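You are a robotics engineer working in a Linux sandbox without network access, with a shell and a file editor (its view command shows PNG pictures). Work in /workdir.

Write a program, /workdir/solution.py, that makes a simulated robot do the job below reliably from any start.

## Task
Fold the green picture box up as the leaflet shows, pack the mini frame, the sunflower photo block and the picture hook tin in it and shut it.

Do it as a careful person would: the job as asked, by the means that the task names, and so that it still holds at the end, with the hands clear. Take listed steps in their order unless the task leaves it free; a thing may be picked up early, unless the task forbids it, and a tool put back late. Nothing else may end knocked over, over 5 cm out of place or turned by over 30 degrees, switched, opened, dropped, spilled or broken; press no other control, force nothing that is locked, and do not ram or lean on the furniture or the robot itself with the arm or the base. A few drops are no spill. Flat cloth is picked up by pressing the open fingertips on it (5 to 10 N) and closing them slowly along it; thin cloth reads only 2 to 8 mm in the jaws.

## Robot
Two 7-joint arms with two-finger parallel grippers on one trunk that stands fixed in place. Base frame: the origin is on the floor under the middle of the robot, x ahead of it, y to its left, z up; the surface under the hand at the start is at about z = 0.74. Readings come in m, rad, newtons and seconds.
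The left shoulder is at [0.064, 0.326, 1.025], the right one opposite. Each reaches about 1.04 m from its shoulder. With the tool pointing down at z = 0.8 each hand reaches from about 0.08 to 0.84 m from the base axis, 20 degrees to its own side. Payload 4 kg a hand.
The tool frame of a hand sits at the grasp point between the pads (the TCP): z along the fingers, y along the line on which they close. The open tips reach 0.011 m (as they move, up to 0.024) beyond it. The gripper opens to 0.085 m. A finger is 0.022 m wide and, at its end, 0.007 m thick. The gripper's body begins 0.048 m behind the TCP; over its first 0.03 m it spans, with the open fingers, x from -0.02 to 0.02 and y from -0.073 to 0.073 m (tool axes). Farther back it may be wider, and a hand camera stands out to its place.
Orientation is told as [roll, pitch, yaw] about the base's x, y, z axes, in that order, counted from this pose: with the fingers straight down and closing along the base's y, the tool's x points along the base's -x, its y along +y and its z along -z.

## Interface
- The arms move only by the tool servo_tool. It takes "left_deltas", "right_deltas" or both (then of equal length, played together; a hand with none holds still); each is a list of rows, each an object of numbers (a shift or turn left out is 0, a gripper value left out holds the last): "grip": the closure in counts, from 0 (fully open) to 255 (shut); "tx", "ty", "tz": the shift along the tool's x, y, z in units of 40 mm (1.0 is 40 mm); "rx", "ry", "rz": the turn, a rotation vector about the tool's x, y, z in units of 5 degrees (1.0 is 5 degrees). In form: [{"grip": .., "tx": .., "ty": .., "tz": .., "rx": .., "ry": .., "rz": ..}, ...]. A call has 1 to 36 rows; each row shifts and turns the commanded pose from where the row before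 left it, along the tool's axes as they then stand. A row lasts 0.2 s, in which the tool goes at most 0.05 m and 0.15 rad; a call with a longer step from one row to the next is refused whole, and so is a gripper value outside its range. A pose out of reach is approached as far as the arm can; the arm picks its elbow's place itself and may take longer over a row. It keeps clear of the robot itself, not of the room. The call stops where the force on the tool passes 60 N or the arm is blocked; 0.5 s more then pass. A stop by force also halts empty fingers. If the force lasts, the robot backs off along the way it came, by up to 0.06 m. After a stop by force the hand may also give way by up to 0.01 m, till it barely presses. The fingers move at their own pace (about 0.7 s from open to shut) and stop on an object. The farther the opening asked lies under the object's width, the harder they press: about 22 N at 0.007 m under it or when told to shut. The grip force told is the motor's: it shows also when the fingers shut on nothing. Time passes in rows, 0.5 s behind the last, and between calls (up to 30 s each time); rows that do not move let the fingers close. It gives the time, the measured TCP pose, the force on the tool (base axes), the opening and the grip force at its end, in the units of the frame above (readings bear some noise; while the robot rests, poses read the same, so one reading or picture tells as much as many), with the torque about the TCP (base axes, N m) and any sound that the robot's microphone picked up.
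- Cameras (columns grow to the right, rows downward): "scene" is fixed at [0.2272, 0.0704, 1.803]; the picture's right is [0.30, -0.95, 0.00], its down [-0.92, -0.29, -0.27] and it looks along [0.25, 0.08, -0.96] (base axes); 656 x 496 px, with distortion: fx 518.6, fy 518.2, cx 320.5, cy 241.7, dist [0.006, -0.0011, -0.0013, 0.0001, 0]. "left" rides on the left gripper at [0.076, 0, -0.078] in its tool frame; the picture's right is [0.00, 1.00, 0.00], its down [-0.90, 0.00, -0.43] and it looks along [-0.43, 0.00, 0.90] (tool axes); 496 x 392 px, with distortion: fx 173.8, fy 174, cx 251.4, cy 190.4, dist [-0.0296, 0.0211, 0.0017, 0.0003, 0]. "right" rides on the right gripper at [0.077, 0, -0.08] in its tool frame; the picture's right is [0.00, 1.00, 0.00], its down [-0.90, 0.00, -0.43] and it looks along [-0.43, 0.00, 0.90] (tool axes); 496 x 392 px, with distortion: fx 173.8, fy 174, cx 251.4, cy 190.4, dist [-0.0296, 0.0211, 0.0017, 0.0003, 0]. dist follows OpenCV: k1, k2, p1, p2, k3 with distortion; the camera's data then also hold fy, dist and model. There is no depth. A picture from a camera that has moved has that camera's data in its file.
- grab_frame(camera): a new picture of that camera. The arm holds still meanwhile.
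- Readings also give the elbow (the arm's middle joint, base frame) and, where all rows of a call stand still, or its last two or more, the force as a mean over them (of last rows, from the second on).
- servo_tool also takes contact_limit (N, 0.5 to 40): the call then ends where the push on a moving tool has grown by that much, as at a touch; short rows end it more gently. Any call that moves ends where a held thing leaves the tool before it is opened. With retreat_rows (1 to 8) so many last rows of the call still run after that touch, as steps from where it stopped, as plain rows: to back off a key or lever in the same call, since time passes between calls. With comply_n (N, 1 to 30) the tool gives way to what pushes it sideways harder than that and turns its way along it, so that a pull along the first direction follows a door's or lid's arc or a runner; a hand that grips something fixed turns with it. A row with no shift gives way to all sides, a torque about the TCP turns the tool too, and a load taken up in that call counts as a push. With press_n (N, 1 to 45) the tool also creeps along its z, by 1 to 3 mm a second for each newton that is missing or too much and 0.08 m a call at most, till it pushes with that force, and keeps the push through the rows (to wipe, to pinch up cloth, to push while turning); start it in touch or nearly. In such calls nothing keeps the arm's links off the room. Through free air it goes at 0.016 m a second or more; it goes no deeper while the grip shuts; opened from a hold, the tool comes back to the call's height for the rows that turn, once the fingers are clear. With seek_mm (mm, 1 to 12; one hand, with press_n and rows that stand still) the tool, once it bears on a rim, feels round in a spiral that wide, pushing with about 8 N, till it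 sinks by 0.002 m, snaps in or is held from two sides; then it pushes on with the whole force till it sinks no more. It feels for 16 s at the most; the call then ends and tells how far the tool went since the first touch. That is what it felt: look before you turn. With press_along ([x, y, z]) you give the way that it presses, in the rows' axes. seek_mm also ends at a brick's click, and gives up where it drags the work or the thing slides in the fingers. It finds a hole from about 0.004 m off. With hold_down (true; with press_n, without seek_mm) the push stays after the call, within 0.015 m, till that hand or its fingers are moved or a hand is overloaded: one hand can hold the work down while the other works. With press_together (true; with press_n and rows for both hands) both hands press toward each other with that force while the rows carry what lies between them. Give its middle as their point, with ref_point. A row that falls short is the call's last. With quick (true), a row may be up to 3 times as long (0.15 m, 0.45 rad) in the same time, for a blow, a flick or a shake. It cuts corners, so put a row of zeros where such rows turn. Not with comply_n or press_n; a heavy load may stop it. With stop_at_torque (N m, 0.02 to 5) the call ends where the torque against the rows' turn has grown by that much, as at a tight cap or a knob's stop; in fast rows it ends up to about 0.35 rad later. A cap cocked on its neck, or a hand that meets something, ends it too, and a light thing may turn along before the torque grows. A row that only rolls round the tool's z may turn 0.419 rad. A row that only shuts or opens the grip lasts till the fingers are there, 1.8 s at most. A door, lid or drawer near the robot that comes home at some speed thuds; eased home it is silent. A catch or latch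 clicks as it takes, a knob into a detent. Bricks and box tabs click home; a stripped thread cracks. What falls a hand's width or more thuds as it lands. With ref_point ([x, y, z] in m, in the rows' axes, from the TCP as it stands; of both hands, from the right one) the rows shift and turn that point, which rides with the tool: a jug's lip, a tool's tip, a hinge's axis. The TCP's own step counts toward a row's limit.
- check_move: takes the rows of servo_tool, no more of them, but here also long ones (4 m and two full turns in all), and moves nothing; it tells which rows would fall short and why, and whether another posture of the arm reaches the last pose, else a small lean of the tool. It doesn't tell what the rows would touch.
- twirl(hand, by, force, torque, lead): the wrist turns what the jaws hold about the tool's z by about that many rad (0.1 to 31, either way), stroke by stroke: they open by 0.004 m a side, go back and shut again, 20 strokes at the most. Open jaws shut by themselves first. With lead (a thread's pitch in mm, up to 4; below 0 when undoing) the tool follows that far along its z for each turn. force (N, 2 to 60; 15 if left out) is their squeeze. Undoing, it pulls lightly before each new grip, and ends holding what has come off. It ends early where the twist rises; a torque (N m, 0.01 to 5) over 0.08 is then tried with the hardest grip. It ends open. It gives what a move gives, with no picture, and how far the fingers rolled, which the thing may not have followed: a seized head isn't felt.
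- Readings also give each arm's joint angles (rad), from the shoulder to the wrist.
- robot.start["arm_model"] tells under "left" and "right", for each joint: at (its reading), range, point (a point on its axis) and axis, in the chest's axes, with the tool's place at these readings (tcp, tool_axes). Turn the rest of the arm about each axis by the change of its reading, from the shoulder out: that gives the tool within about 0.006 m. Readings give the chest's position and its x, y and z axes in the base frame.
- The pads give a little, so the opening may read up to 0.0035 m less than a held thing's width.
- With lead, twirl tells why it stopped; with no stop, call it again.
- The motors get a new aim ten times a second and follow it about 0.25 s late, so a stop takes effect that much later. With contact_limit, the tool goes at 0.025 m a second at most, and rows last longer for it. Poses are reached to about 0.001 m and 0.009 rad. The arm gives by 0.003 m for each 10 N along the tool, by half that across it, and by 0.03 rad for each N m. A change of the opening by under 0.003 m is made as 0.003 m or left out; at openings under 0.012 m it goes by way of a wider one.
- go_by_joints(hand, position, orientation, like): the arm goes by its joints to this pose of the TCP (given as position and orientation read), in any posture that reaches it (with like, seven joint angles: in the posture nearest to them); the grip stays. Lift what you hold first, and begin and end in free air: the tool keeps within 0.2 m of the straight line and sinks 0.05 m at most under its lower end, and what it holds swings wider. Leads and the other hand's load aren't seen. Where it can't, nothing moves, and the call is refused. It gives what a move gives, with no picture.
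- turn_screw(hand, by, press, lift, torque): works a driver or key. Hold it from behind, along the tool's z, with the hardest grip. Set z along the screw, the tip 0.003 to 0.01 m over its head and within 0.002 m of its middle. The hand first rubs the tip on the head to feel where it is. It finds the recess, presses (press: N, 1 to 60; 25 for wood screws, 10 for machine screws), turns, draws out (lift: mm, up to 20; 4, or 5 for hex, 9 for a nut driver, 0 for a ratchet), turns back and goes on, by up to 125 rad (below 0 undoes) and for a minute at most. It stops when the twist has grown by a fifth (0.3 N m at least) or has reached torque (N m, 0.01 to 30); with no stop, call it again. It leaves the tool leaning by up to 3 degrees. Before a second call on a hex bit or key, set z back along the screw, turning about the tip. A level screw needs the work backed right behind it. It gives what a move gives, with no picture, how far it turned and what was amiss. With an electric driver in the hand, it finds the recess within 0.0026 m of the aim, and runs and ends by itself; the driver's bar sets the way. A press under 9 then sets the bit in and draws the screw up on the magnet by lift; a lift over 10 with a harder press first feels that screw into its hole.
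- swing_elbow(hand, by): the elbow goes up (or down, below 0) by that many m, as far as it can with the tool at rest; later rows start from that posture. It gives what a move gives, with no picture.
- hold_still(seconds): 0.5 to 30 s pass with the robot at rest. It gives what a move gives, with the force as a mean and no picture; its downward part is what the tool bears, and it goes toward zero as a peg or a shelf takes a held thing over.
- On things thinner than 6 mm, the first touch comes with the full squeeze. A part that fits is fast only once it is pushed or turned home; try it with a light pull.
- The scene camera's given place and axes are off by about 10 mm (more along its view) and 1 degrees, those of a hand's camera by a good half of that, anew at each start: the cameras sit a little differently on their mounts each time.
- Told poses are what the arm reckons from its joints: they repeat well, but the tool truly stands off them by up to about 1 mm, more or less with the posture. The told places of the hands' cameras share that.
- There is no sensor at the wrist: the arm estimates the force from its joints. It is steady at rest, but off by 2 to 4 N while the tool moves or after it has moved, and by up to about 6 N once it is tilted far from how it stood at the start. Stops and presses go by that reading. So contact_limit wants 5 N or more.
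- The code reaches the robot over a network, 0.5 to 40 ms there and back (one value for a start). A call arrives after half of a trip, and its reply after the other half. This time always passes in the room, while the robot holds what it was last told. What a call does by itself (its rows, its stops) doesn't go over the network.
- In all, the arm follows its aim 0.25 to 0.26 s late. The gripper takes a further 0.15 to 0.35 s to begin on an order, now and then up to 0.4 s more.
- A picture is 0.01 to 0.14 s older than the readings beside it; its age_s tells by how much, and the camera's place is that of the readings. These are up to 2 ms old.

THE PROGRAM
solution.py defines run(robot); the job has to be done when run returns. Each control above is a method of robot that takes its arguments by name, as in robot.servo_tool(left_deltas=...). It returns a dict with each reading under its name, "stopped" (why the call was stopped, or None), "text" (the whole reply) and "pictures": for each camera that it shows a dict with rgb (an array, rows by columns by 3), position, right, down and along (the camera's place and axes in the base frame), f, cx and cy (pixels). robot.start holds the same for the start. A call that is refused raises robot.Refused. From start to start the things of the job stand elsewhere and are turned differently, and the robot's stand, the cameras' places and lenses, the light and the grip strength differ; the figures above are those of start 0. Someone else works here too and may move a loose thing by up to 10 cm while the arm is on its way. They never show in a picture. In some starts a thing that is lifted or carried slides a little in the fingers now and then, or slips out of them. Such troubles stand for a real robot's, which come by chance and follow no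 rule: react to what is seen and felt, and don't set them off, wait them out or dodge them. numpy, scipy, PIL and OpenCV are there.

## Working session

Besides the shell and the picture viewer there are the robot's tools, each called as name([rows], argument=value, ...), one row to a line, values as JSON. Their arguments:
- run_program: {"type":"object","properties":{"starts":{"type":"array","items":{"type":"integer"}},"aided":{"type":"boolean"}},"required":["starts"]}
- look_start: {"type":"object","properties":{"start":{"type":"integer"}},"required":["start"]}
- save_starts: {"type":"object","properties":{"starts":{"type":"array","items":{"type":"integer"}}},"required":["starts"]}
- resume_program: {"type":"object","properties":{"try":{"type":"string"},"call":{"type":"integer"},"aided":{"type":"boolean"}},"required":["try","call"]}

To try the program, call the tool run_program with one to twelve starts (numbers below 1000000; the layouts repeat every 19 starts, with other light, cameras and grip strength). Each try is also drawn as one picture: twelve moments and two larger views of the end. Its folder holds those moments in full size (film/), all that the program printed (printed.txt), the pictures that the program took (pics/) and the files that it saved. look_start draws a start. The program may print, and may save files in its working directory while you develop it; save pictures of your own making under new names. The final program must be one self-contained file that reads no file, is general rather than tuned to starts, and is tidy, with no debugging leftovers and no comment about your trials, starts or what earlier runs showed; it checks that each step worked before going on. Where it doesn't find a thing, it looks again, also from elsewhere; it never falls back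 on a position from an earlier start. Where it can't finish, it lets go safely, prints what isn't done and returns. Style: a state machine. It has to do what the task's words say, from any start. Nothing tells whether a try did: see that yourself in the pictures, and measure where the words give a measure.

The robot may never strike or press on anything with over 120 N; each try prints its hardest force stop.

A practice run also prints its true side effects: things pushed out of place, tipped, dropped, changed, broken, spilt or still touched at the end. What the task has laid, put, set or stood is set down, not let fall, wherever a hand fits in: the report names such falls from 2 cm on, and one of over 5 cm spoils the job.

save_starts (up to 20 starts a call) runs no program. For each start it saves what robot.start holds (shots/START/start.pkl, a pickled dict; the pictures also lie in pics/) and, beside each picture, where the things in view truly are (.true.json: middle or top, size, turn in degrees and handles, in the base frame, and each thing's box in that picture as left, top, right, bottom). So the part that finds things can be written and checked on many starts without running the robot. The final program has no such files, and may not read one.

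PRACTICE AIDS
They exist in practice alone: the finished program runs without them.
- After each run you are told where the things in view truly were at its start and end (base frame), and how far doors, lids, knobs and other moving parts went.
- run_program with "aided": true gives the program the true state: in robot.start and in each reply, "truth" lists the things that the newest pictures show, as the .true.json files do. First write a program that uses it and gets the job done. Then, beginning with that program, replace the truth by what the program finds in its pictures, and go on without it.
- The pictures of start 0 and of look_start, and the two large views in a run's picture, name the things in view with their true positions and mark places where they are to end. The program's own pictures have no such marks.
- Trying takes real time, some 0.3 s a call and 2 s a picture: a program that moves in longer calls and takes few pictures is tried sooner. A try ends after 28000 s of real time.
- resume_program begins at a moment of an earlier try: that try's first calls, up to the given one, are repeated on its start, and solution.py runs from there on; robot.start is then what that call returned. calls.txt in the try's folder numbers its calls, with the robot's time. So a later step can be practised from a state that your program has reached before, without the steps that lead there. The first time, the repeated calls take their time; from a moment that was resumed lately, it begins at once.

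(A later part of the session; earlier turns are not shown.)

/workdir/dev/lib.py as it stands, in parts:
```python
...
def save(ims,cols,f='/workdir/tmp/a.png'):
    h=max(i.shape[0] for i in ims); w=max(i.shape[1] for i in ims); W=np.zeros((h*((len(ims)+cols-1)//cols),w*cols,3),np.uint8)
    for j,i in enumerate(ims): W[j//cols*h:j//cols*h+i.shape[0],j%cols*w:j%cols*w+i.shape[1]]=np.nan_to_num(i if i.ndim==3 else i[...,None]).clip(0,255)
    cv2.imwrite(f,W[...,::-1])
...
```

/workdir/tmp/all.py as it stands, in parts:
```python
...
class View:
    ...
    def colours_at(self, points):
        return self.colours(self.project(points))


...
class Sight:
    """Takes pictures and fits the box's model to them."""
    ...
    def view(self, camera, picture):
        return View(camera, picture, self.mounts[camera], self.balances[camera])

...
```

```bash
cd /workdir && cat src/90_dev.py; echo ------; cat dev/fake.py; echo ------; cat dev/lib.py; echo ------; cat tmp/scan.py; echo ------; cat mk.sh last.sh dev/mont.py dev/dry.py
```

```text
# ======================= development harness
import pickle, time
np.set_printoptions(precision=4, suppress=True, linewidth=200)
SH = {'left side':'Ls','right side':'Rs','left front ear':'LF','right front ear':'RF','left back ear':'LB','right back ear':'RB','front wall':'fw','wall top':'wt','inner wall':'iw','back wall':'bw','lid':'lid','left lid wing':'Lw','right lid wing':'Rw','lid flap':'fl'}
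TRUTH = {}; NOW = {}; LOG = []; PICS = []
def note(rep):
    NOW.clear()
    for t in rep.get('truth', []) or []:
        n = t['name'].replace('green picture box', 'box').replace('box ', ''); TRUTH[n] = NOW[n] = t
def truebox():
    b = TRUTH['box']; c = np.array(b['centre']); ys = []
    for n, a in (('left side',180),('right side',0),('front wall',-90),('back wall',90)):
        if n in NOW:
            d = np.array(NOW[n]['pivot'])-c; ys.append((np.degrees(np.arctan2(d[1], d[0]))-a-b['yaw']+180) % 360-180)
    return Frame((c[0], c[1], 0.74), rot_z(b['yaw']+np.clip(np.mean(ys+[0]),-.5,.5)))
LAST = {}
def changed(k, v, tol=0.9):
    if np.abs(np.array(LAST.get(k, 0))-v).max() > tol: LAST[k] = v; return True
def tstate():
    o = ''
    if 'box' in NOW and changed('box', np.r_[np.array(NOW['box']['centre'])*1000, NOW['box']['yaw'], NOW['box']['tilt']]): b = NOW['box']; o += f"box={b['centre'][0]:.3f},{b['centre'][1]:.3f},{b['centre'][2]:.3f},{b['yaw']:.0f},{b['tilt']} "
    return o + ' '.join(f"{k}={NOW[n]['now']:.0f}" for n, k in SH.items() if n in NOW and changed(k, NOW[n]['now']))
import sys
_call = Arms.call; _pic = Arms.picture; NCALL = [0]
def where():
    f = sys._getframe(2); names = []
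    while f:
        if f.f_code.co_name not in ('move','go','rise','call','run','picture') and f.f_globals is globals(): names.append(f'{f.f_code.co_name}:{f.f_lineno}')
        f = f.f_back
    return names[0] if names else ''
def call(self, tool, **a):
    rep = _call(self, tool, **a); note(rep); NCALL[0] += 1
    o = f"{NCALL[0]} {rep['t']:.0f}s {where()} " + tstate()
    for h in HANDS:
        if h+'_deltas' in a or a.get('hand') == h:
            B = truebox() if 'box' in TRUTH else (JOB[0].box if JOB and JOB[0].box else Frame((0,0,.74),np.eye(3)))
            p = B.to_local(self.spot(h))*1000; F = B.axes.T @ self.push(h)
            o += f" |{h[0]} {p[0]:.1f},{p[1]:.1f},{p[2]:.1f} F{F[0]:.0f},{F[1]:.0f},{F[2]:.0f} g{self.gap(h)*1000:.1f}"
    if not QUIET[0]: print(o)
    for l in rep['text'].split('\n'):
        if not l.startswith(('t:', 'left_', 'right_', 'chest', 'left joints', 'right joints', 'truth')): print('   >>', l[:230], rep['left_joint angles'] if 'left hand' in l else '', rep['right_joint angles'] if 'right hand' in l else '')
    LOG.append((NCALL[0], {k: v for k, v in rep.items() if k != 'pictures'}, dict(self.commanded), a))
    return rep
def picture(self, cam):
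    rep = self.robot.grab_frame(camera=cam); note(rep); NCALL[0] += 1
    if not QUIET[0]: print(f"{NCALL[0]} pic {cam} {where()} " + tstate())
    PICS.append((NCALL[0], cam, where(), rep['pictures'][cam], dict(NOW), {k: v for k, v in self.reading.items() if k not in ('pictures','text')}))
    return rep['pictures'][cam]
Arms.call = call; Arms.picture = picture
JOB = []; QUIET = [False]
def dump():
    pickle.dump(LOG, open('log.pkl', 'wb')); pickle.dump(PICS, open('pics.pkl', 'wb'))
def run(robot):
    note(robot.start)
    try: experiment(robot)
    except StepFailed as e: print('FAILED', e)
    finally: dump()
def reload_hold(a, h):
    F = a.push(h); p, ax = a.pose(h); a.aims[h] = Aim(p, ax, OPEN, F*0.6); a.commanded[h] = (p + a.models[h].compliance(a.joints(h))@F*0.6, ax)
------
"""Kinematic stand-in for the robot: min-norm IK, reports limit margins and clearances."""
import sys, numpy as np
from scipy.spatial.transform import Rotation
TD = np.diag([-1.0, 1.0, -1.0])
def rod(a, t):
    K = np.array([[0,-a[2],a[1]],[a[2],0,-a[0]],[-a[1],a[0],0]]); return np.eye(3)+np.sin(t)*K+(1-np.cos(t))*K@K
class Kin:
    def __init__(s, m, chest):
        s.zero = np.array(m['at']); s.low, s.high = np.array(m['range']).T; s.P = np.array(m['point'])+chest
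        A = np.array(m['axis']); s.A = A/np.linalg.norm(A,axis=1,keepdims=True); s.tcp = np.array(m['tcp'])+chest; s.T = np.array(m['tool_axes']).T
        s.K = np.array([[[0,-a[2],a[1]],[a[2],0,-a[0]],[-a[1],a[0],0]] for a in s.A]); s.K2 = s.K@s.K
    def fk(s, q):
        t = q-s.zero; S = np.eye(3)+np.sin(t)[:,None,None]*s.K+(1-np.cos(t))[:,None,None]*s.K2
        R = np.eye(3); d = np.zeros(3); P = np.zeros((7,3)); A = np.zeros((7,3))
        for i in range(7):
            P[i] = R@s.P[i]+d; A[i] = R@s.A[i]; R = R@S[i]; d = P[i]-R@s.P[i]
        p = R@s.tcp+d; r = p-P
        J = np.vstack([A[:,1]*r[:,2]-A[:,2]*r[:,1], A[:,2]*r[:,0]-A[:,0]*r[:,2], A[:,0]*r[:,1]-A[:,1]*r[:,0], A.T])
        return p, R@s.T, J, P
    def ik(s, q, p, R, n=3):
        for _ in range(n):
            t, A, J, _ = s.fk(q); E = R@A.T; e = np.r_[p-t, (E[2,1]-E[1,2])/2, (E[0,2]-E[2,0])/2, (E[1,0]-E[0,1])/2]
            dq = J.T@np.linalg.solve(J@J.T+1e-4*np.eye(6), e); q = np.clip(q+dq/max(1,np.abs(dq).max()/.3), s.low, s.high)
        return q
    def balls(s, q):
        p, R, _, P = s.fk(q); o = []
        for a, b, r in ((P[1],P[3],.055),(P[3],P[5],.048),(P[5],p-R[:,2]*.1,.045)): o += [np.r_[a+t*(b-a), r] for t in np.linspace(0,1,7)]
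        for l, r in (((0,.05,-.06),.025),((0,-.05,-.06),.025),((0,0,-.06),.025),((.077,0,-.09),.03)): o.append(np.r_[p+R@np.array(l), r])
        return np.array(o)
class Fake:
    class Refused(Exception): pass
    def __init__(s, start, reading=None):
        s.start = dict(start); s.start.update(reading or {}); s.t = 0; s.calls = 0
        s.k = {h: Kin(start['arm_model'][h], np.array(start['chest position'])) for h in ('left','right')}
        s.q = {h: np.array(s.start[h+'_joint angles']) for h in s.k}; s.g = {h: s.start[h+'_finger_gap'] for h in s.k}
        s.c = {h: (np.array(s.start[h+'_position']), Rotation.from_euler('xyz', s.start[h+'_orientation']).as_matrix()@TD) for h in s.k}
        s.rec = []; s.wall = .70; s.lines = True
    def where(s):
        f = sys._getframe(1); o = []
        while f:
            if type(f.f_locals.get('self')).__name__ in ('Job','Hands') and f.f_code.co_name not in ('run','<genexpr>'): o.append(f.f_code.co_name+str(f.f_locals.get('side',''))+(f':{f.f_lineno}' if s.lines else ''))
            f = f.f_back
        return '<'.join(o[:2])
    def note(s, h, w):
        k = s.k[h]; q = s.q[h]; p, R, _, P = k.fk(q)
        err = np.linalg.norm(p-s.c[h][0])+.2*np.linalg.norm(R-s.c[h][1])
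        a, b = (s.k[x].balls(s.q[x]) for x in s.k); d = (np.linalg.norm(a[:,None,:3]-b[None,:,:3],axis=2)-a[:,None,3]-b[None,:,3]).min()
        B = a if h == 'left' else b
        s.rec.append(dict(where=w, hand=h, q=q.copy(), err=err, margin=np.minimum(q-k.low, k.high-q), reach=np.linalg.norm(s.c[h][0]-.3095*s.c[h][1][:,2]-P[1]), arms=d, balls=B, p=p, R=R, g=s.g[h]))
    def reply(s):
        s.calls += 1; r = dict(s.start); r.update(stopped=None, text='', t=s.t)
        for h in s.k:
            r[h+'_position'] = s.c[h][0].tolist(); r[h+'_orientation'] = Rotation.from_matrix(s.c[h][1]@TD.T).as_euler('xyz').tolist()
            r[h+'_joint angles'] = s.q[h].tolist(); r[h+'_finger_gap'] = max(s.g[h], .003); r[h+'_force'] = [0,0,1e-3]
        return r
    def servo_tool(s, **a):
        w = s.where(); hs = [h for h in s.k if h+'_deltas' in a]; n = len(a[hs[0]+'_deltas']); s.t += .2*n+.6
        for i in range(n):
            for h in hs:
                r = a[h+'_deltas'][i]; p, R = s.c[h]; sh = np.array([r['tx'],r['ty'],r['tz']])*.04; tu = np.radians(5)*np.array([r['rx'],r['ry'],r['rz']])
                if np.linalg.norm(sh) > .05 or np.linalg.norm(tu) > .15: raise s.Refused('long row '+w)
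                s.c[h] = p+R@sh, R@Rotation.from_rotvec(tu).as_matrix(); s.g[h] = .085*(1-r['grip']/255)
                s.q[h] = s.k[h].ik(s.k[h].ik(s.q[h], p+R@sh/2, R@Rotation.from_rotvec(tu/2).as_matrix(), 1), *s.c[h], 2); s.note(h, w)
        return s.reply()
    def go_by_joints(s, hand, position, orientation, like):
        s.c[hand] = np.array(position), Rotation.from_euler('xyz', orientation).as_matrix()@TD; s.t += 5
        s.q[hand] = s.k[hand].ik(np.array(like), *s.c[hand], 10); s.note(hand, s.where()); return s.reply()
    def hold_still(s, seconds): s.t += seconds; return s.reply()
    def grab_frame(s, camera): return s.reply()
    def report(s, limit=.12):
        seen = {}
        for r in s.rec: seen.setdefault((r['where'], r['hand']), []).append(r)
        out = []
        for (w, h), rs in seen.items():
            m = np.min([r['margin'] for r in rs], 0); e = max(r['err'] for r in rs); d = min(r['arms'] for r in rs); re_ = [r['reach'] for r in rs]
            o = ''
            if e > .006: o += f' err{e:.3f}'
            o += ''.join(f' j{i+1}:{m[i]:.2f}' for i in range(7) if m[i] < limit)
            if max(re_) > .72 or min(re_) < .27: o += f' reach{min(re_):.3f}-{max(re_):.3f}'
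            if d < .03: o += f' arms{d:.3f}'
            q = np.array([r['q'] for r in rs]); y = max((r['balls'][:,1]+r['balls'][:,3]).max() for r in rs); z = min((r['balls'][:21,2]-r['balls'][:21,3]).min() for r in rs)
            if y > s.wall-.04: o += f' wall{s.wall-y:.3f}'
            if z < .77: o += f' low{z:.3f}'
            if np.abs(q[:,0]).max() > 1.6 or np.abs(q[:,2]).max() > 1.5: o += f' drift{np.round(q[-1],1).tolist()}'
            if o: out.append(f'{w} {h[0]}{o}')
        return out
------
import glob,pickle,sys,time,json
exec(compile(''.join(open(f).read() for f in sorted(glob.glob('/workdir/src/[0-8]*.py'))),'/workdir/tmp/all.py','exec'))
open('/workdir/tmp/all.py','w').write(''.join(open(f).read() for f in sorted(glob.glob('/workdir/src/[0-8]*.py'))))
np.set_printoptions(precision=2,suppress=True,linewidth=200)
POSES=pickle.load(open('/workdir/tmp/poses.pkl','rb'))
def overlay(v,box,folds,k=2,clear=False):
    im=cv2.resize(v.picture['rgb'],None,fx=k,fy=k,interpolation=cv2.INTER_CUBIC); fr=panel_frames(box,folds)
    for n in PANELS:
        r=visible_rim(v,fr,n)
        for p,c in zip(v.project(fr[n].to_base(r.points)),r.clear):
            if np.abs(p).max()<2000 and (c or not clear): cv2.circle(im,tuple(int(x) for x in np.round((p+.5)*k-.5)),1,(255,0,0) if c else (255,255,0),-1)
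    return im
def save(ims,cols,f='/workdir/tmp/a.png'):
    h=max(i.shape[0] for i in ims); w=max(i.shape[1] for i in ims); W=np.zeros((h*((len(ims)+cols-1)//cols),w*cols,3),np.uint8)
    for j,i in enumerate(ims): W[j//cols*h:j//cols*h+i.shape[0],j%cols*w:j%cols*w+i.shape[1]]=np.nan_to_num(i if i.ndim==3 else i[...,None]).clip(0,255)
    cv2.imwrite(f,W[...,::-1])
import os
def calibrated(d,n=9):
    P=pickle.load(open(d+'/pics.pkl','rb')); S=Sight(None); f='/workdir/tmp/cal_'+os.path.basename(d)+'.pkl'
    if not os.path.exists(f):
        V=[S.view(p[1],p[3]) for p in P[:n]]
        b,sc=S.search(V[:3],TABLE.child((0.55,0.15,0),np.eye(3)),{},0.28,60); b,_=S.fit(V,b,{},(16,8,4,2),True)
        pickle.dump((S.mounts,b.origin,b.axes),open(f,'wb'))
    S.mounts,o,a=pickle.load(open(f,'rb'))
    S.balance([S.view(p[1],p[3]) for p in P[:n]],Frame(o,a))
    return S,Frame(o,a),[S.view(p[1],p[3]) for p in P],P
------
exec(open('dev/lib.py').read()); sys.path.insert(0,'dev'); from fake import Fake
st=pickle.load(open('shots/0/start.pkl','rb'))
READY = {LEFT: TABLE.aim((0.38, 0.38, 0.32), down(-90), OPEN), RIGHT: TABLE.aim((0.42, -0.22, 0.32), down(-90), OPEN)}
def hold(H,h,x,y): H.arms.travel(h,H.press_aim(h,x,y,.1),.1); H.hold(h,x,y,(0,0,-1))
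def B(H):
    hold(H,RIGHT,-.018,-.03); H.pry_side(1,1); H.fold_side(1); H.fold_ear(LEFT,1,164); H.fold_ear(LEFT,-1,164); H.release()
    H.arms.travel(RIGHT,H.box.aim((.1,-.15,.1),rot_x(12)@down(-90)),.1)
    hold(H,LEFT,0,.05); H.fold_ear(RIGHT,1,154); H.fold_ear(RIGHT,-1,154); H.fold_front(6); H.roll_front(); H.clamp_front(); H.release(); H.arms.clicked=True; H.press_tabs_home()
def C(H):
    H.arms.travel(LEFT,H.lid_crease().before_edge(.1),.1)
    hold(H,RIGHT,0,-.01); H.lift_lid(7); H.raise_back(-1,15); H.bend_wing(-1); H.squeeze_wing(-1,.014); H.catch_wing(1); H.raise_back(1,50); H.bend_wing(1); H.squeeze_wing(1,.014); H.bend_flap()
def D(H): H.shut_lid()
def trial(ph,x,y,yaw):
    f=Fake(st); f.lines=False; a=Arms(f); H=Hands(a); H.box=TABLE.child((x,y,0),rot_z(yaw))
    for h in HANDS: a.go_by_joints(h,READY[h])
    f.rec=[]; ph(H); return f
if __name__=='__main__':
    ph=globals()[sys.argv[1]]
    for x in eval(sys.argv[2]):
        for y in eval(sys.argv[3]):
            for yaw in eval(sys.argv[4]):
                f=trial(ph,x,y,yaw); bad={}
                for r in f.rec:
                    m=r['margin'].min()
                    if m<.1 or r['reach']>.728:
                        k=f"{r['where']}.{r['hand'][0]}."+(f"j{r['margin'].argmin()+1}" if m<.1 else 'far'); bad[k]=min(bad.get(k,9),m if m<.1 else .735-r['reach'])
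                ym=max((r['balls'][:,1]+r['balls'][:,3]).max() for r in f.rec)
                print(x,y,yaw,f'ymax {ym:.2f} arms {min(r["arms"] for r in f.rec):.3f}',' '.join(f'{k}={v:.2f}' for k,v in bad.items()),flush=True)
------
#!/bin/bash
cd /workdir; cat src/[0-8]*.py src/90_dev.py "$@" > solution.py; python3 -m py_compile solution.py; date
#!/bin/bash
cd /workdir; date; d=$(ls -d runs/* | tail -1); echo $d; cat $d/printed.txt
import sys,glob,os
from PIL import Image,ImageDraw
# mont.py run cols [names/filters...]
run=sorted(glob.glob('runs/'+sys.argv[1]+'*'))[-1] if sys.argv[1]!='-' else sorted(glob.glob('runs/*'))[-1]
cols=int(sys.argv[2]); fs=sorted(glob.glob(run+'/pics/*.png')); fs=[f for f in fs if '/000_' not in f]
if len(sys.argv)>3:
    out=[]
    for a in sys.argv[3:]:
        if ':' in a: i,j=a.split(':'); out+=fs[int(i or 0):int(j) if j else None]
        else: out+=[f for f in fs if a in os.path.basename(f)]
    fs=out
w,h=(496,392) if cols>2 else (656,496)
W=Image.new('RGB',(w*cols,h*((len(fs)+cols-1)//cols)))
for j,f in enumerate(fs):
    im=Image.open(f).resize((w,h)); ImageDraw.Draw(im).text((3,3),os.path.basename(f),fill=(255,255,0)); W.paste(im,((j%cols)*w,(j//cols)*h))
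W.save('tmp/a.png'); print(run,len(fs))
# dry.py RUN N : plays solution.py's experiment on the fake robot from log entry N of that run
import sys,pickle,io,contextlib; sys.path.insert(0,'dev')
from fake import *
import glob
d=glob.glob(f'runs/{sys.argv[1]}_*')[0]; st=pickle.load(open(f"shots/{int(d.split('start')[1])%19}/start.pkl",'rb'))
L=pickle.load(open(d+'/log.pkl','rb')); r=dict([e for e in L if e[0]<=int(sys.argv[2])][-1][1])
T={t['name']:t for e in L if e[0]<=int(sys.argv[2]) for t in e[1].get('truth',[])}
import json
for f in glob.glob('shots/0/pics/*.true.json'):
    for t in json.load(open(f))['things']: T.setdefault(t['name'],t)
r['truth']=list(T.values())
G={'__name__':'s'}; exec(compile(open('solution.py').read(),'solution.py','exec'),G); G['dump']=lambda:0
f=Fake(st,r)
o=io.StringIO()
with contextlib.redirect_stdout(o): G['run'](f)
print('\n'.join(l for l in o.getvalue().split('\n') if 'FAIL' in l)); print('\n'.join(f.report())); print(f.calls,'calls',f.t,'s')
```

```bash
cd /workdir && cat dev/survey.py; echo ------; cat dev/x.py; echo ------; cat dev/x_first.py; echo -----; cat tmp/B.txt tmp/C.txt; cat tmp/cal.py tmp/room.py
```

```text
def experiment(robot):
    j = Job(robot); JOB.append(j); a = j.arms
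    QUIET[0] = True
    READY = {LEFT: TABLE.aim((0.38, 0.38, 0.32), down(-90), OPEN), RIGHT: TABLE.aim((0.42, -0.22, 0.32), down(-90), OPEN)}
    for h in (RIGHT, LEFT): a.go_by_joints(h, READY[h])
    for c in ('scene', LEFT, RIGHT): a.picture(c)
    x, y, _ = truebox().origin
    F = TABLE.child((min(x - 0.03, 0.53), y, 0), np.eye(3))
    for h, poses in ((LEFT, ((0.18, 0.2, 0, -90), (0.08, 0.1, 0, 0), (0.0, 0.18, -15, 90))), (RIGHT, ((-0.14, 0.2, 5, -90), (-0.1, 0.1, 15, 0), (-0.12, 0.18, 15, 90)))):
        for y, z, lean, az in poses:
            a.travel(h, F.aim((0, y, z), rot_x(lean) @ down(az), OPEN), 0.1); a.picture(h)
        if h == LEFT: a.travel(h, READY[h], 0.1)
------
def pack_aided(j):
    a = j.arms; table = Frame((0, 0, 0.74), np.eye(3))
    QUIET[0] = True
    for name, place in (('mini frame', (-0.04, 0.04)), ('sunflower photo block', (0.036, 0.04)), ('picture hook tin', (0, -0.028))):
      for attempt in range(3):
        a.go(RIGHT, table.aim((0.42, -0.1, 0.2), down(-20), OPEN)); a.picture('right'); j.box = box = truebox()
        t = TRUTH[name]; x, y, _ = t['centre']; w = t['size'][0]
        az = (t['yaw'] + 90 + 135) % 180 - 135
        g = w + 0.02
        a.go(RIGHT, table.aim((x, y, 0.1), down(az), g), table.aim((x, y, 0.009), down(az), g))
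        a.go(RIGHT, *[a.aims[RIGHT]._replace(gap=w - 0.008)] * 3)
        def at(z, gap=w - 0.008): return box.aim((*place, z), down(-90), g)._replace(gap=gap)
        a.rise(RIGHT, 0.07)
        a.go(RIGHT, at(0.08), at(0.02), at(0.0125))
        ok = a.gap(RIGHT) > w - 0.004
        a.go(RIGHT, *[at(0.0125, w + 0.008)] * 3, at(0.1, w + 0.008))
        if ok: break
    QUIET[0] = False
    a.picture('right'); j.box = truebox()
def experiment(robot):
    j = Job(robot); JOB.append(j); a = j.arms; j.box = box = truebox(); reload_hold(a, LEFT); a.resync(RIGHT, 0.0)
    a.let_up(LEFT, 0.03)
    def at(x, y, z, f=0, lean=28): return box.aim((x, y, z), rot_x(-15) @ rot_y(-lean) @ down(-90), 0, (0, 0, 0), (0, 0, -f))
    a.go(LEFT, j.press_aim(LEFT, 0, 0.04, 0.09), at(-0.07, -0.02, 0.1), at(-0.07, -0.098, 0.08), at(-0.07, -0.098, 0.066))
    for i in range(2):
        a.go(LEFT, *[at(-0.07, -0.098, 0.057, 42)] * 2)
        a.wait(2)
        a.go(RIGHT, *[a.aims[RIGHT]._replace(gap=0.014)] * 4)
        a.wait(2)
        a.go(LEFT, *[at(-0.07, -0.098, 0.057, 15)] * 2)
        a.go(RIGHT, *[a.aims[RIGHT]._replace(gap=0.0)] * 4)
    a.picture(LEFT)
    a.go(LEFT, at(-0.07, -0.098, 0.08))
    a.go(RIGHT, *[a.aims[RIGHT]._replace(gap=0.03)] * 4)
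    a.wait(5); a.picture(LEFT)
------
def pack_aided(j):
    a = j.arms; table = Frame((0, 0, 0.74), np.eye(3))
    QUIET[0] = True
    for name, place in (('mini frame', (-0.04, 0.04)), ('sunflower photo block', (0.036, 0.04)), ('picture hook tin', (0, -0.028))):
      for attempt in range(3):
        a.go(RIGHT, table.aim((0.42, -0.1, 0.2), down(-20), OPEN)); a.picture('right'); j.box = box = truebox()
        t = TRUTH[name]; x, y, _ = t['centre']; w = t['size'][0]
        az = (t['yaw'] + 90 + 135) % 180 - 135
        g = w + 0.02
        a.go(RIGHT, table.aim((x, y, 0.1), down(az), g), table.aim((x, y, 0.009), down(az), g))
        a.go(RIGHT, *[a.aims[RIGHT]._replace(gap=w - 0.008)] * 3)
        def at(z, gap=w - 0.008): return box.aim((*place, z), down(-90), g)._replace(gap=gap)
        a.rise(RIGHT, 0.07)
        a.go(RIGHT, at(0.08), at(0.02), at(0.0125))
        ok = a.gap(RIGHT) > w - 0.004
        a.go(RIGHT, *[at(0.0125, w + 0.008)] * 3, at(0.1, w + 0.008))
        if ok: break
    QUIET[0] = False
    a.picture('right'); j.box = truebox()
def experiment(robot):
    j = Job(robot); JOB.append(j); a = j.arms; j.box = box = truebox()
    def hold(h, x, y, f):
        QUIET[0] = True
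        a.go(h, j.press_aim(h, x, y, 0.1)); j.hold(h, x, y, f); a.picture(h); j.box = truebox()
        QUIET[0] = False
    a.go(LEFT, box.aim((-0.1, 0.15, 0.2), down(-45), OPEN))
    hold(RIGHT, 0.04, -0.03, (-5, 0, -42)); j.fold_side(-1)
    QUIET[0] = True
    a.go(LEFT, box.aim((0, 0.13, 0.1), down(0), OPEN), box.aim((0.1, 0.1, 0.1), down(90), OPEN))
    a.let_up(RIGHT, 0.02)
    hold(RIGHT, -0.018, -0.03, (5, 0, -42)); j.fold_side(1)
    a.go(LEFT, box.aim((0.12, 0.14, 0.09), down(90), 0))
    j.fold_ear(LEFT, 1); j.fold_ear(LEFT, -1)
    a.let_up(RIGHT, 0.1)
    a.go(RIGHT, box.aim((0, -0.15, 0.12), down(0), 0), box.aim((0.1, -0.15, 0.12), rot_x(12) @ down(-90), 0))
    a.go(LEFT, box.aim((0, 0.13, 0.12), down(0), OPEN))
    hold(LEFT, 0, 0.05, (0, 0, -42))
    j.fold_ear(RIGHT, 1); j.fold_ear(RIGHT, -1)
    j.fold_front(); j.roll_front()
-----
0.4 0.1 -15 ymax 0.51 arms -0.008 roll_front.r.j4=0.06 press_tabs_home.l.j4=0.00
0.4 0.1 5 ymax 0.51 arms -0.008 fold_ear-1.l.j4=0.00
0.4 0.1 25 ymax 0.56 arms -0.008 fold_ear-1.l.j4=0.00 .l.j4=0.03 hold.l.j4=0.07 release.l.j4=0.07
0.4 0.28 -15 ymax 0.60 arms -0.052 press_tabs_home.l.j4=0.00
0.4 0.28 5 ymax 0.60 arms -0.059 fold_ear-1.l.j4=0.03 press_tabs_home.l.j4=0.00
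0.4 0.28 25 ymax 0.64 arms -0.007 fold_ear-1.l.j4=0.00 .l.j4=0.06 press_tabs_home.l.j4=0.00
0.45 0.1 -15 ymax 0.51 arms -0.008 press_tabs_home.l.j4=0.10
0.45 0.1 5 ymax 0.51 arms -0.008 fold_ear-1.l.j4=0.06
0.45 0.1 25 ymax 0.50 arms -0.008 fold_ear-1.l.j4=0.00
0.45 0.28 -15 ymax 0.60 arms -0.028 press_tabs_home.l.j4=0.00
0.45 0.28 5 ymax 0.60 arms -0.025 press_tabs_home.l.j4=0.00
0.45 0.28 25 ymax 0.61 arms -0.007 fold_ear-1.l.j4=0.00 .r.far=0.00 .r.j4=0.00 fold_ear1.r.j4=0.00 press_tabs_home.l.j4=0.07
0.52 0.1 -15 ymax 0.50 arms -0.008 
0.52 0.1 5 ymax 0.50 arms -0.008 
0.52 0.1 25 ymax 0.49 arms -0.007 fold_ear1.r.far=0.00
0.52 0.28 -15 ymax 0.59 arms -0.007 press_tabs_home.l.j4=0.09
0.52 0.28 5 ymax 0.59 arms -0.007 fold_ear1.r.j4=0.00 fold_ear1.r.far=0.00
0.52 0.28 25 ymax 0.59 arms -0.074 .r.far=0.00 .r.j4=0.00 fold_ear1.r.j4=0.00 fold_ear-1.r.j4=0.00 roll_front.r.far=0.01 clamp_front.r.far=0.00 clamp_front.r.j4=0.00 press_tabs_home.r.j4=0.00
0.58 0.1 -15 ymax 0.48 arms -0.008 
0.58 0.1 5 ymax 0.49 arms -0.007 
0.58 0.1 25 ymax 0.48 arms -0.007 .r.far=0.00 .r.j4=0.00 fold_ear1.r.j4=0.00
0.58 0.28 -15 ymax 0.57 arms -0.008 clamp_front.r.j4=0.00 clamp_front.r.far=0.00
0.58 0.28 5 ymax 0.58 arms -0.045 .r.far=0.00 .r.j4=0.00 fold_ear1.r.j4=0.00 fold_ear-1.r.j4=0.00 roll_front.r.far=0.00 roll_front.r.j4=0.00 clamp_front.r.j4=0.00 press_tabs_home.r.j4=0.00
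0.58 0.28 25 ymax 0.58 arms -0.054 .r.far=0.00 .r.j4=0.00 fold_ear1.r.j4=0.00 fold_ear-1.r.j4=0.00 fold_front.r.far=-0.01 fold_front.r.j4=0.00 catch_edge<fold_front.r.j4=0.00 catch_edge<fold_front.r.j2=0.00 fold_front.r.j7=0.00 catch_edge<fold_front.r.far=-0.01 roll_front.r.j7=0.00 roll_front.r.far=-0.02 roll_front.r.j4=0.00 clamp_front.r.j7=0.00 clamp_front.r.j4=0.00 clamp_front.r.far=-0.06 press_tabs_home.r.j4=0.00
0.4 0.05 -15 ymax 0.52 arms -0.017 
0.4 0.05 5 ymax 0.52 arms -0.002 .l.j4=0.00 lift_lid.l.j4=0.00 catch_edge<lift_lid.l.j4=0.00 bend_wing-1.l.j7=0.00 squeeze_wing-1.l.j4=0.02
0.4 0.05 25 ymax 0.62 arms -0.003 .l.j4=0.00 lift_lid.l.j4=0.00 catch_edge<lift_lid.l.j4=0.00 bend_wing-1.l.j6=0.00 squeeze_wing-1.l.j4=0.00
0.4 0.2 -15 ymax 0.67 arms -0.026 pinch_wing-1<lift_lid.l.j4=0.04 squeeze_wing-1.l.j1=0.09 squeeze_wing1.l.j1=0.00
0.4 0.2 5 ymax 0.63 arms -0.015 lift_lid.l.j4=0.02 catch_edge<lift_lid.l.j4=0.02 pinch_wing-1<lift_lid.l.j4=0.00 raise_back-1.l.j4=0.00 squeeze_wing-1.l.j1=0.00 squeeze_wing-1.l.j4=0.09 squeeze_wing1.l.j1=0.03
0.4 0.2 25 ymax 0.74 arms -0.002 .l.j4=0.00 lift_lid.l.j4=0.00 catch_edge<lift_lid.l.j4=0.00 pinch_wing-1<lift_lid.l.j4=0.00 raise_back-1.l.j4=0.00 bend_wing-1.l.j6=0.06 squeeze_wing-1.l.j4=0.00 bend_wing1.l.j6=0.02
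0.45 0.05 -15 ymax 0.50 arms -0.003 
0.45 0.05 5 ymax 0.54 arms -0.002 lift_lid.l.j4=0.01 catch_edge<lift_lid.l.j4=0.01 bend_wing-1.l.j6=0.00
0.45 0.05 25 ymax 0.49 arms -0.003 .l.j4=0.00 lift_lid.l.j4=0.00 catch_edge<lift_lid.l.j4=0.00 bend_wing-1.l.j7=0.00 bend_wing-1.l.j6=0.00 squeeze_wing-1.l.j4=0.00
0.45 0.2 -15 ymax 0.64 arms -0.002 
0.45 0.2 5 ymax 0.64 arms -0.002 pinch_wing-1<lift_lid.l.j4=0.04 raise_back-1.l.j4=0.07 bend_wing-1.l.j7=0.05
0.45 0.2 25 ymax 0.64 arms -0.002 .l.j4=0.00 lift_lid.l.j4=0.00 catch_edge<lift_lid.l.j4=0.00 pinch_wing-1<lift_lid.l.j4=0.04 raise_back-1.l.j4=0.06 bend_wing-1.l.j7=0.00 squeeze_wing-1.l.j4=0.00
0.5 0.05 -15 ymax 0.49 arms -0.002 bend_wing-1.l.j6=0.04 squeeze_wing1.l.j6=0.08
0.5 0.05 5 ymax 0.48 arms -0.002 bend_wing-1.l.j6=0.00
0.5 0.05 25 ymax 0.49 arms -0.002 .l.j4=0.02 lift_lid.l.j4=0.00 catch_edge<lift_lid.l.j4=0.00 bend_wing-1.l.j6=0.00 squeeze_wing-1.l.j4=0.00 bend_wing1.l.j6=0.06 bend_flap.l.j6=0.02
0.5 0.2 -15 ymax 0.64 arms -0.002 
0.5 0.2 5 ymax 0.63 arms -0.002 
0.5 0.2 25 ymax 0.64 arms -0.002 .l.j4=0.05 lift_lid.l.j4=0.00 catch_edge<lift_lid.l.j4=0.00 bend_wing-1.l.j7=0.04 squeeze_wing-1.l.j4=0.08
0.56 0.05 -15 ymax 0.49 arms -0.002 bend_wing-1.l.j6=0.00 catch_wing1.l.j4=0.00 bend_wing1.l.far=0.00 bend_wing1.l.j4=0.00 bend_wing1.l.j6=0.09 squeeze_wing1.l.j4=0.00 squeeze_wing1.l.far=0.01 squeeze_wing1.l.j6=0.00 bend_flap.l.j6=0.00
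0.56 0.05 5 ymax 0.48 arms -0.007 bend_wing-1.l.j6=0.00 bend_wing-1.l.j4=0.00 bend_wing1.l.j6=0.00 bend_wing1.l.j4=0.00 squeeze_wing1.l.j4=0.00 squeeze_wing1.l.j6=0.00
0.56 0.05 25 ymax 0.49 arms -0.061 lift_lid.l.j4=0.08 catch_edge<lift_lid.l.j4=0.07 bend_wing-1.l.j6=0.00 bend_wing-1.l.j4=0.00 bend_wing1.l.j6=0.00 bend_wing1.l.j4=0.00 squeeze_wing1.l.j4=0.00 squeeze_wing1.l.j6=0.00 bend_flap.l.j6=0.01
0.56 0.2 -15 ymax 0.64 arms -0.002 catch_wing1.l.j4=0.00 catch_wing1.l.far=0.00 squeeze_wing1.l.j4=0.00 squeeze_wing1.l.j6=0.00
0.56 0.2 5 ymax 0.63 arms -0.002 bend_wing-1.l.j6=0.04
0.56 0.2 25 ymax 0.64 arms -0.002 bend_wing-1.l.j6=0.00
exec(open('dev/lib.py').read())
res={}
for d in sorted(glob.glob('runs/053_*')):
    P=pickle.load(open(d+'/pics.pkl','rb')); s=int(d.split('start')[1]); S=Sight(None)
    V=[View(p[1],p[3],np.zeros(6)) for p in P]
    t=time.time(); b,sc=S.search(V[:3],TABLE.child((0.55,0.15,0),np.eye(3)),{},0.28,60); t1=time.time()
    b,n=S.fit(V,b,{},(16,8,4,2),True)
    x,y,a=POSES[s]
    print(s,f'{sc:.2f} {t1-t:.1f}s {time.time()-t1:.1f}s',n,len(S.debug[1]),'rms',np.std(S.debug[1]).round(2),'err',(b.origin[:2]-(x,y))*1000,round(b.yaw-np.degrees(a),2),*[S.mounts[c]*1000 for c in S.mounts])
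    fr=panel_frames(b,{})
    for m in S.debug[0]:
        if not len(m.points): continue
        q=m.view.project(fr[m.name].to_base(m.points)); pts,nr=RIMS[m.name]
        for p,qq,px,di in zip(m.points,q,m.pixels,m.directions):
            i=np.argmin(np.linalg.norm(pts[:,:2]-p[:2],axis=1)); g=(m.view.project(fr[m.name].to_base(p+nr[i]*.001))-qq)@di
            if g>.4: res.setdefault((m.name,tuple(np.round(nr[i][:2],2))),[]).append((px-qq)@di/g)
    if s==4:
        Y,X=np.meshgrid(np.arange(.41,-.23,-.0004),np.arange(.17,-.17,-.0004)); G=b.to_base(np.stack([X,Y,0*X+.003],-1))
        im=np.nanmedian([v.colours_at(G) for v in (V[0],V[1],V[3],V[6],V[8])],0); im=np.nan_to_num(im).astype(np.uint8)
        for n in PANELS:
            for p in b.to_local(fr[n].to_base(RIMS[n][0])): cv2.circle(im,(int(round((.41-p[1])/.0004)),int(round((.17-p[0])/.0004))),1,(255,0,0),-1)
        save([im],1)
for k,v in res.items(): print(k[0],[float(x) for x in k[1]],len(v),np.median(v).round(2),np.std(v).round(2))
exec(open('dev/lib.py').read())
ims=[]
for d in sorted(sum((glob.glob(f'runs/{a}*') for a in sys.argv[1:]),[])):
    S,b,V,P=calibrated(d); V=V[:9]; R=Room(V,b)
    l=R.lines.copy(); i=l.argmax(); m=l[i]; l[i-4:i+5]=0
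    print(d,round(R.edge,3),round(m,3),round(l.max(),3),*S.balances.values())
    C=np.array([v.colours_at(R.GRID) for v in V]); C[C.max(-1)<62]=np.nan
    im=np.nan_to_num(np.nanmedian(C,0))
    im[(R.tall>0)&(R.tall<.005)]=(255,0,0); im[(R.low>0)&(R.low<.005)]=(0,0,255); im[R.cells(vec(R.edge,0,0))[0],::3]=(255,255,0)
    ims.append(im[::-1,::-1])
save(ims,4)
```

View /workdir/start0/pics/000_scene.png

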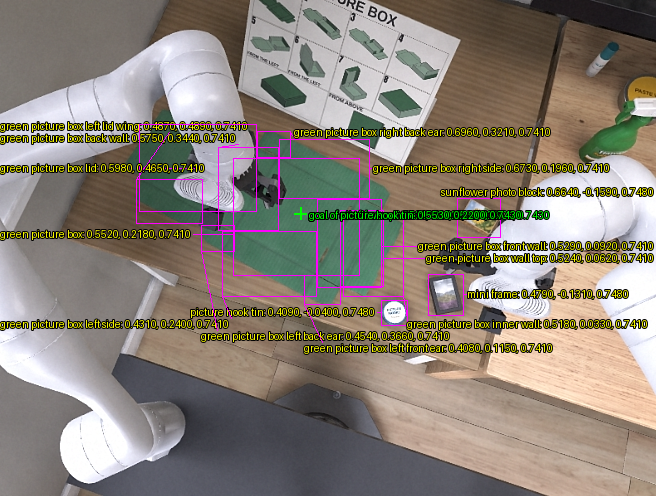

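```bash
cd /workdir && cat tmp/rect.py; python3 -c "
import json,glob
for s in range(19):
    T={}
    for f in glob.glob(f'shots/{s}/pics/*.true.json'):
        for t in json.load(open(f))['things']: T[t['name']]=t
    print(s,[(n,[round(x,3) for x in t.get('centre',t.get('top'))[:2]],round(t.get('yaw',0))) for n,t in T.items() if not n.startswith('green picture box ')])
"
```

```text
import numpy as np,cv2,pickle
def project(p,P):
    d=P-p['position']; z=d@p['along']; x=(d@p['right'])/z; y=(d@p['down'])/z
    k1,k2,p1,p2,k3=p['dist']; r2=x*x+y*y; g=1+k1*r2+k2*r2*r2+k3*r2**3
    xd=x*g+2*p1*x*y+p2*(r2+2*x*x); yd=y*g+p1*(r2+2*y*y)+2*p2*x*y
    return np.stack([p['f']*xd+p['cx'],p['fy']*yd+p['cy']],-1)
if __name__=='__main__':
    poses=pickle.load(open('tmp/poses.pkl','rb'))
    rows=[]
    for s,cam in [(3,'scene'),(11,'scene'),(9,'scene'),(7,'left')]:
        d=pickle.load(open(f'shots/{s}/start.pkl','rb')); x,y,yaw=poses[s]
        V,U=np.meshgrid(np.arange(0.43,-0.25,-0.0007),np.arange(0.18,-0.18,-0.0007))
        P=np.stack([x+U*np.cos(yaw)-V*np.sin(yaw),y+U*np.sin(yaw)+V*np.cos(yaw),0*U+0.743],-1)
        q=project(d['pictures'][cam],P).astype(np.float32)
        rows.append(cv2.remap(d['pictures'][cam]['rgb'],q[...,0],q[...,1],cv2.INTER_CUBIC))
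    cv2.imwrite('tmp/rect.png',np.vstack([np.hstack(rows[:2]),np.hstack(rows[2:])])[...,::-1])
0 [('green picture box', [0.552, 0.218], -10), ('mini frame', [0.479, -0.131], -62), ('sunflower photo block', [0.664, -0.159], -14), ('picture hook tin', [0.409, -0.04], -66)]
1 [('green picture box', [0.508, 0.149], -6), ('mini frame', [0.45, -0.227], -40), ('sunflower photo block', [0.444, -0.121], -107), ('picture hook tin', [0.622, -0.161], -15)]
2 [('green picture box', [0.461, 0.18], 14), ('mini frame', [0.658, -0.119], 80), ('sunflower photo block', [0.352, -0.155], -65), ('picture hook tin', [0.366, -0.056], -59), ('mantel clock', [0.65, -0.395], -90), ('winding key', [0.7, -0.395], 0)]
3 [('green picture box', [0.533, 0.106], 3), ('mini frame', [0.491, -0.18], -103), ('sunflower photo block', [0.765, -0.099], -86), ('picture hook tin', [0.789, -0.248], -133)]
4 [('green picture box', [0.597, 0.294], -7), ('mini frame', [0.484, -0.004], 146), ('sunflower photo block', [0.636, -0.077], -18), ('picture hook tin', [0.804, -0.032], 157), ('mantel clock', [0.7, -0.295], -90)]
5 [('green picture box', [0.647, 0.175], 17), ('mini frame', [0.537, -0.145], 138), ('sunflower photo block', [0.647, -0.092], 87), ('picture hook tin', [0.75, -0.118], -48)]
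6 [('green picture box', [0.626, 0.141], 10), ('mini frame', [0.525, -0.208], -82), ('sunflower photo block', [0.731, -0.229], -123), ('picture hook tin', [0.502, -0.111], -25)]
7 [('green picture box', [0.503, 0.269], 13), ('mini frame', [0.482, -0.156], 107), ('sunflower photo block', [0.694, -0.084], 87), ('picture hook tin', [0.554, -0.049], 126)]
8 [('green picture box', [0.521, 0.24], 22), ('mini frame', [0.439, -0.12], -73), ('sunflower photo block', [0.411, -0.007], -160), ('picture hook tin', [0.679, -0.094], 25)]
9 [('green picture box', [0.442, 0.236], -18), ('mini frame', [0.641, -0.14], -137), ('sunflower photo block', [0.386, -0.121], 110), ('picture hook tin', [0.474, -0.119], 168), ('minute hand', [0.567, -0.354], 0), ('mantel clock', [0.6, -0.345], -90)]
10 [('green picture box', [0.545, 0.139], 11), ('mini frame', [0.379, -0.264], 94), ('sunflower photo block', [0.523, -0.263], 89), ('picture hook tin', [0.624, -0.259], 84), ('mantel clock', [0.65, -0.445], -90), ('winding key', [0.7, -0.445], 0), ('small spray bottle trigger', [0.829, -0.441], 0), ('felt buffing block', [0.66, -0.58], -10), ('small spray bottle', [0.84, -0.47], -70)]
11 [('green picture box', [0.576, 0.144], -1), ('mini frame', [0.767, -0.085], -109), ('sunflower photo block', [0.544, -0.168], -52), ('picture hook tin', [0.65, -0.166], 13)]
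12 [('green picture box', [0.598, 0.225], 26), ('mini frame', [0.654, -0.105], 11), ('sunflower photo block', [0.495, -0.104], -10), ('picture hook tin', [0.459, -0.009], 38), ('mantel clock', [0.75, -0.345], -90)]
13 [('green picture box', [0.561, 0.14], 21), ('mini frame', [0.492, -0.173], -128), ('sunflower photo block', [0.681, -0.121], -176), ('picture hook tin', [0.785, -0.135], -40)]
14 [('green picture box', [0.455, 0.093], -18), ('mini frame', [0.441, -0.227], 90), ('sunflower photo block', [0.564, -0.21], -175), ('picture hook tin', [0.629, -0.077], -111), ('mantel clock', [0.6, -0.395], -90)]
15 [('green picture box', [0.53, 0.164], 32), ('mini frame', [0.499, -0.097], 171), ('sunflower photo block', [0.733, -0.139], 14), ('picture hook tin', [0.594, -0.146], -43)]
16 [('green picture box', [0.564, 0.129], 14), ('mini frame', [0.471, -0.153], 16), ('sunflower photo block', [0.615, -0.192], 24), ('picture hook tin', [0.748, -0.136], 117), ('mantel clock', [0.7, -0.345], -90)]
17 [('green picture box', [0.591, 0.112], -12), ('mini frame', [0.476, -0.184], -27), ('sunflower photo block', [0.765, -0.069], -85), ('picture hook tin', [0.647, -0.189], -167), ('mantel clock', [0.7, -0.395], -90)]
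18 [('green picture box', [0.528, 0.163], 6), ('mini frame', [0.666, -0.154], 20), ('sunflower photo block', [0.5, -0.125], 136), ('picture hook tin', [0.443, -0.233], -172), ('mantel clock', [0.7, -0.395], -90)]
```

View /workdir/tmp/rect.png

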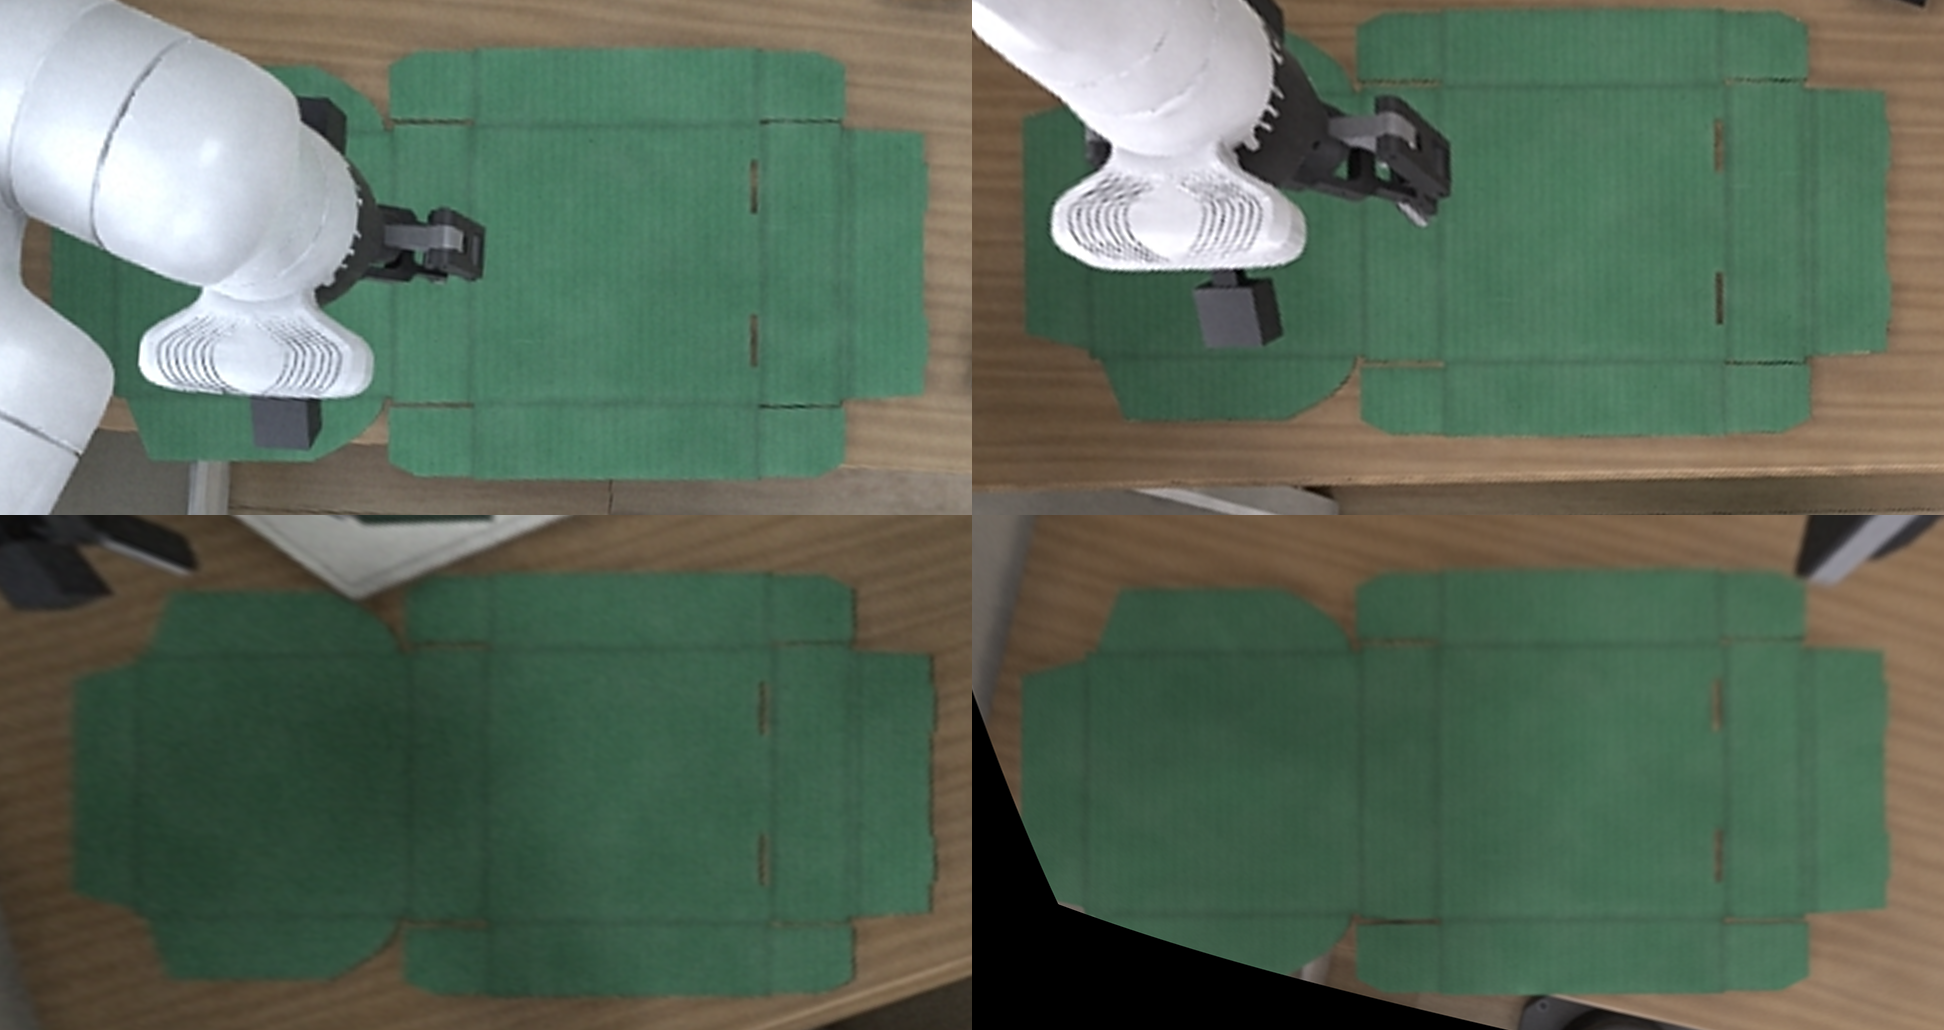

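```bash
cd /workdir && cat > tmp/maps.py <<'E'
exec(open('dev/lib.py').read())
ims=[]
X,Y=np.meshgrid(np.arange(1.0,.2,-.003),np.arange(.8,-.4,-.003),indexing='ij'); G=np.stack([X,Y,0*X+.74],-1)
for s in range(19):
    st=pickle.load(open(f'shots/{s}/start.pkl','rb')); v=Sight(None).view('scene',st['pictures']['scene'])
    im=np.nan_to_num(v.colours_at(G)).astype(np.uint8)
    for x in (.3,.5,.7,.9):
        for y in (-.2,0,.2,.4,.6): cv2.circle(im,(int((.8-y)/.003),int((1-x)/.003)),2,(255,0,0),-1)
    cv2.putText(im,str(s),(370,260),0,.6,(255,255,0),2); ims.append(im)
save(ims,5)
E
python3 tmp/maps.py
```

```text
(no output)
```

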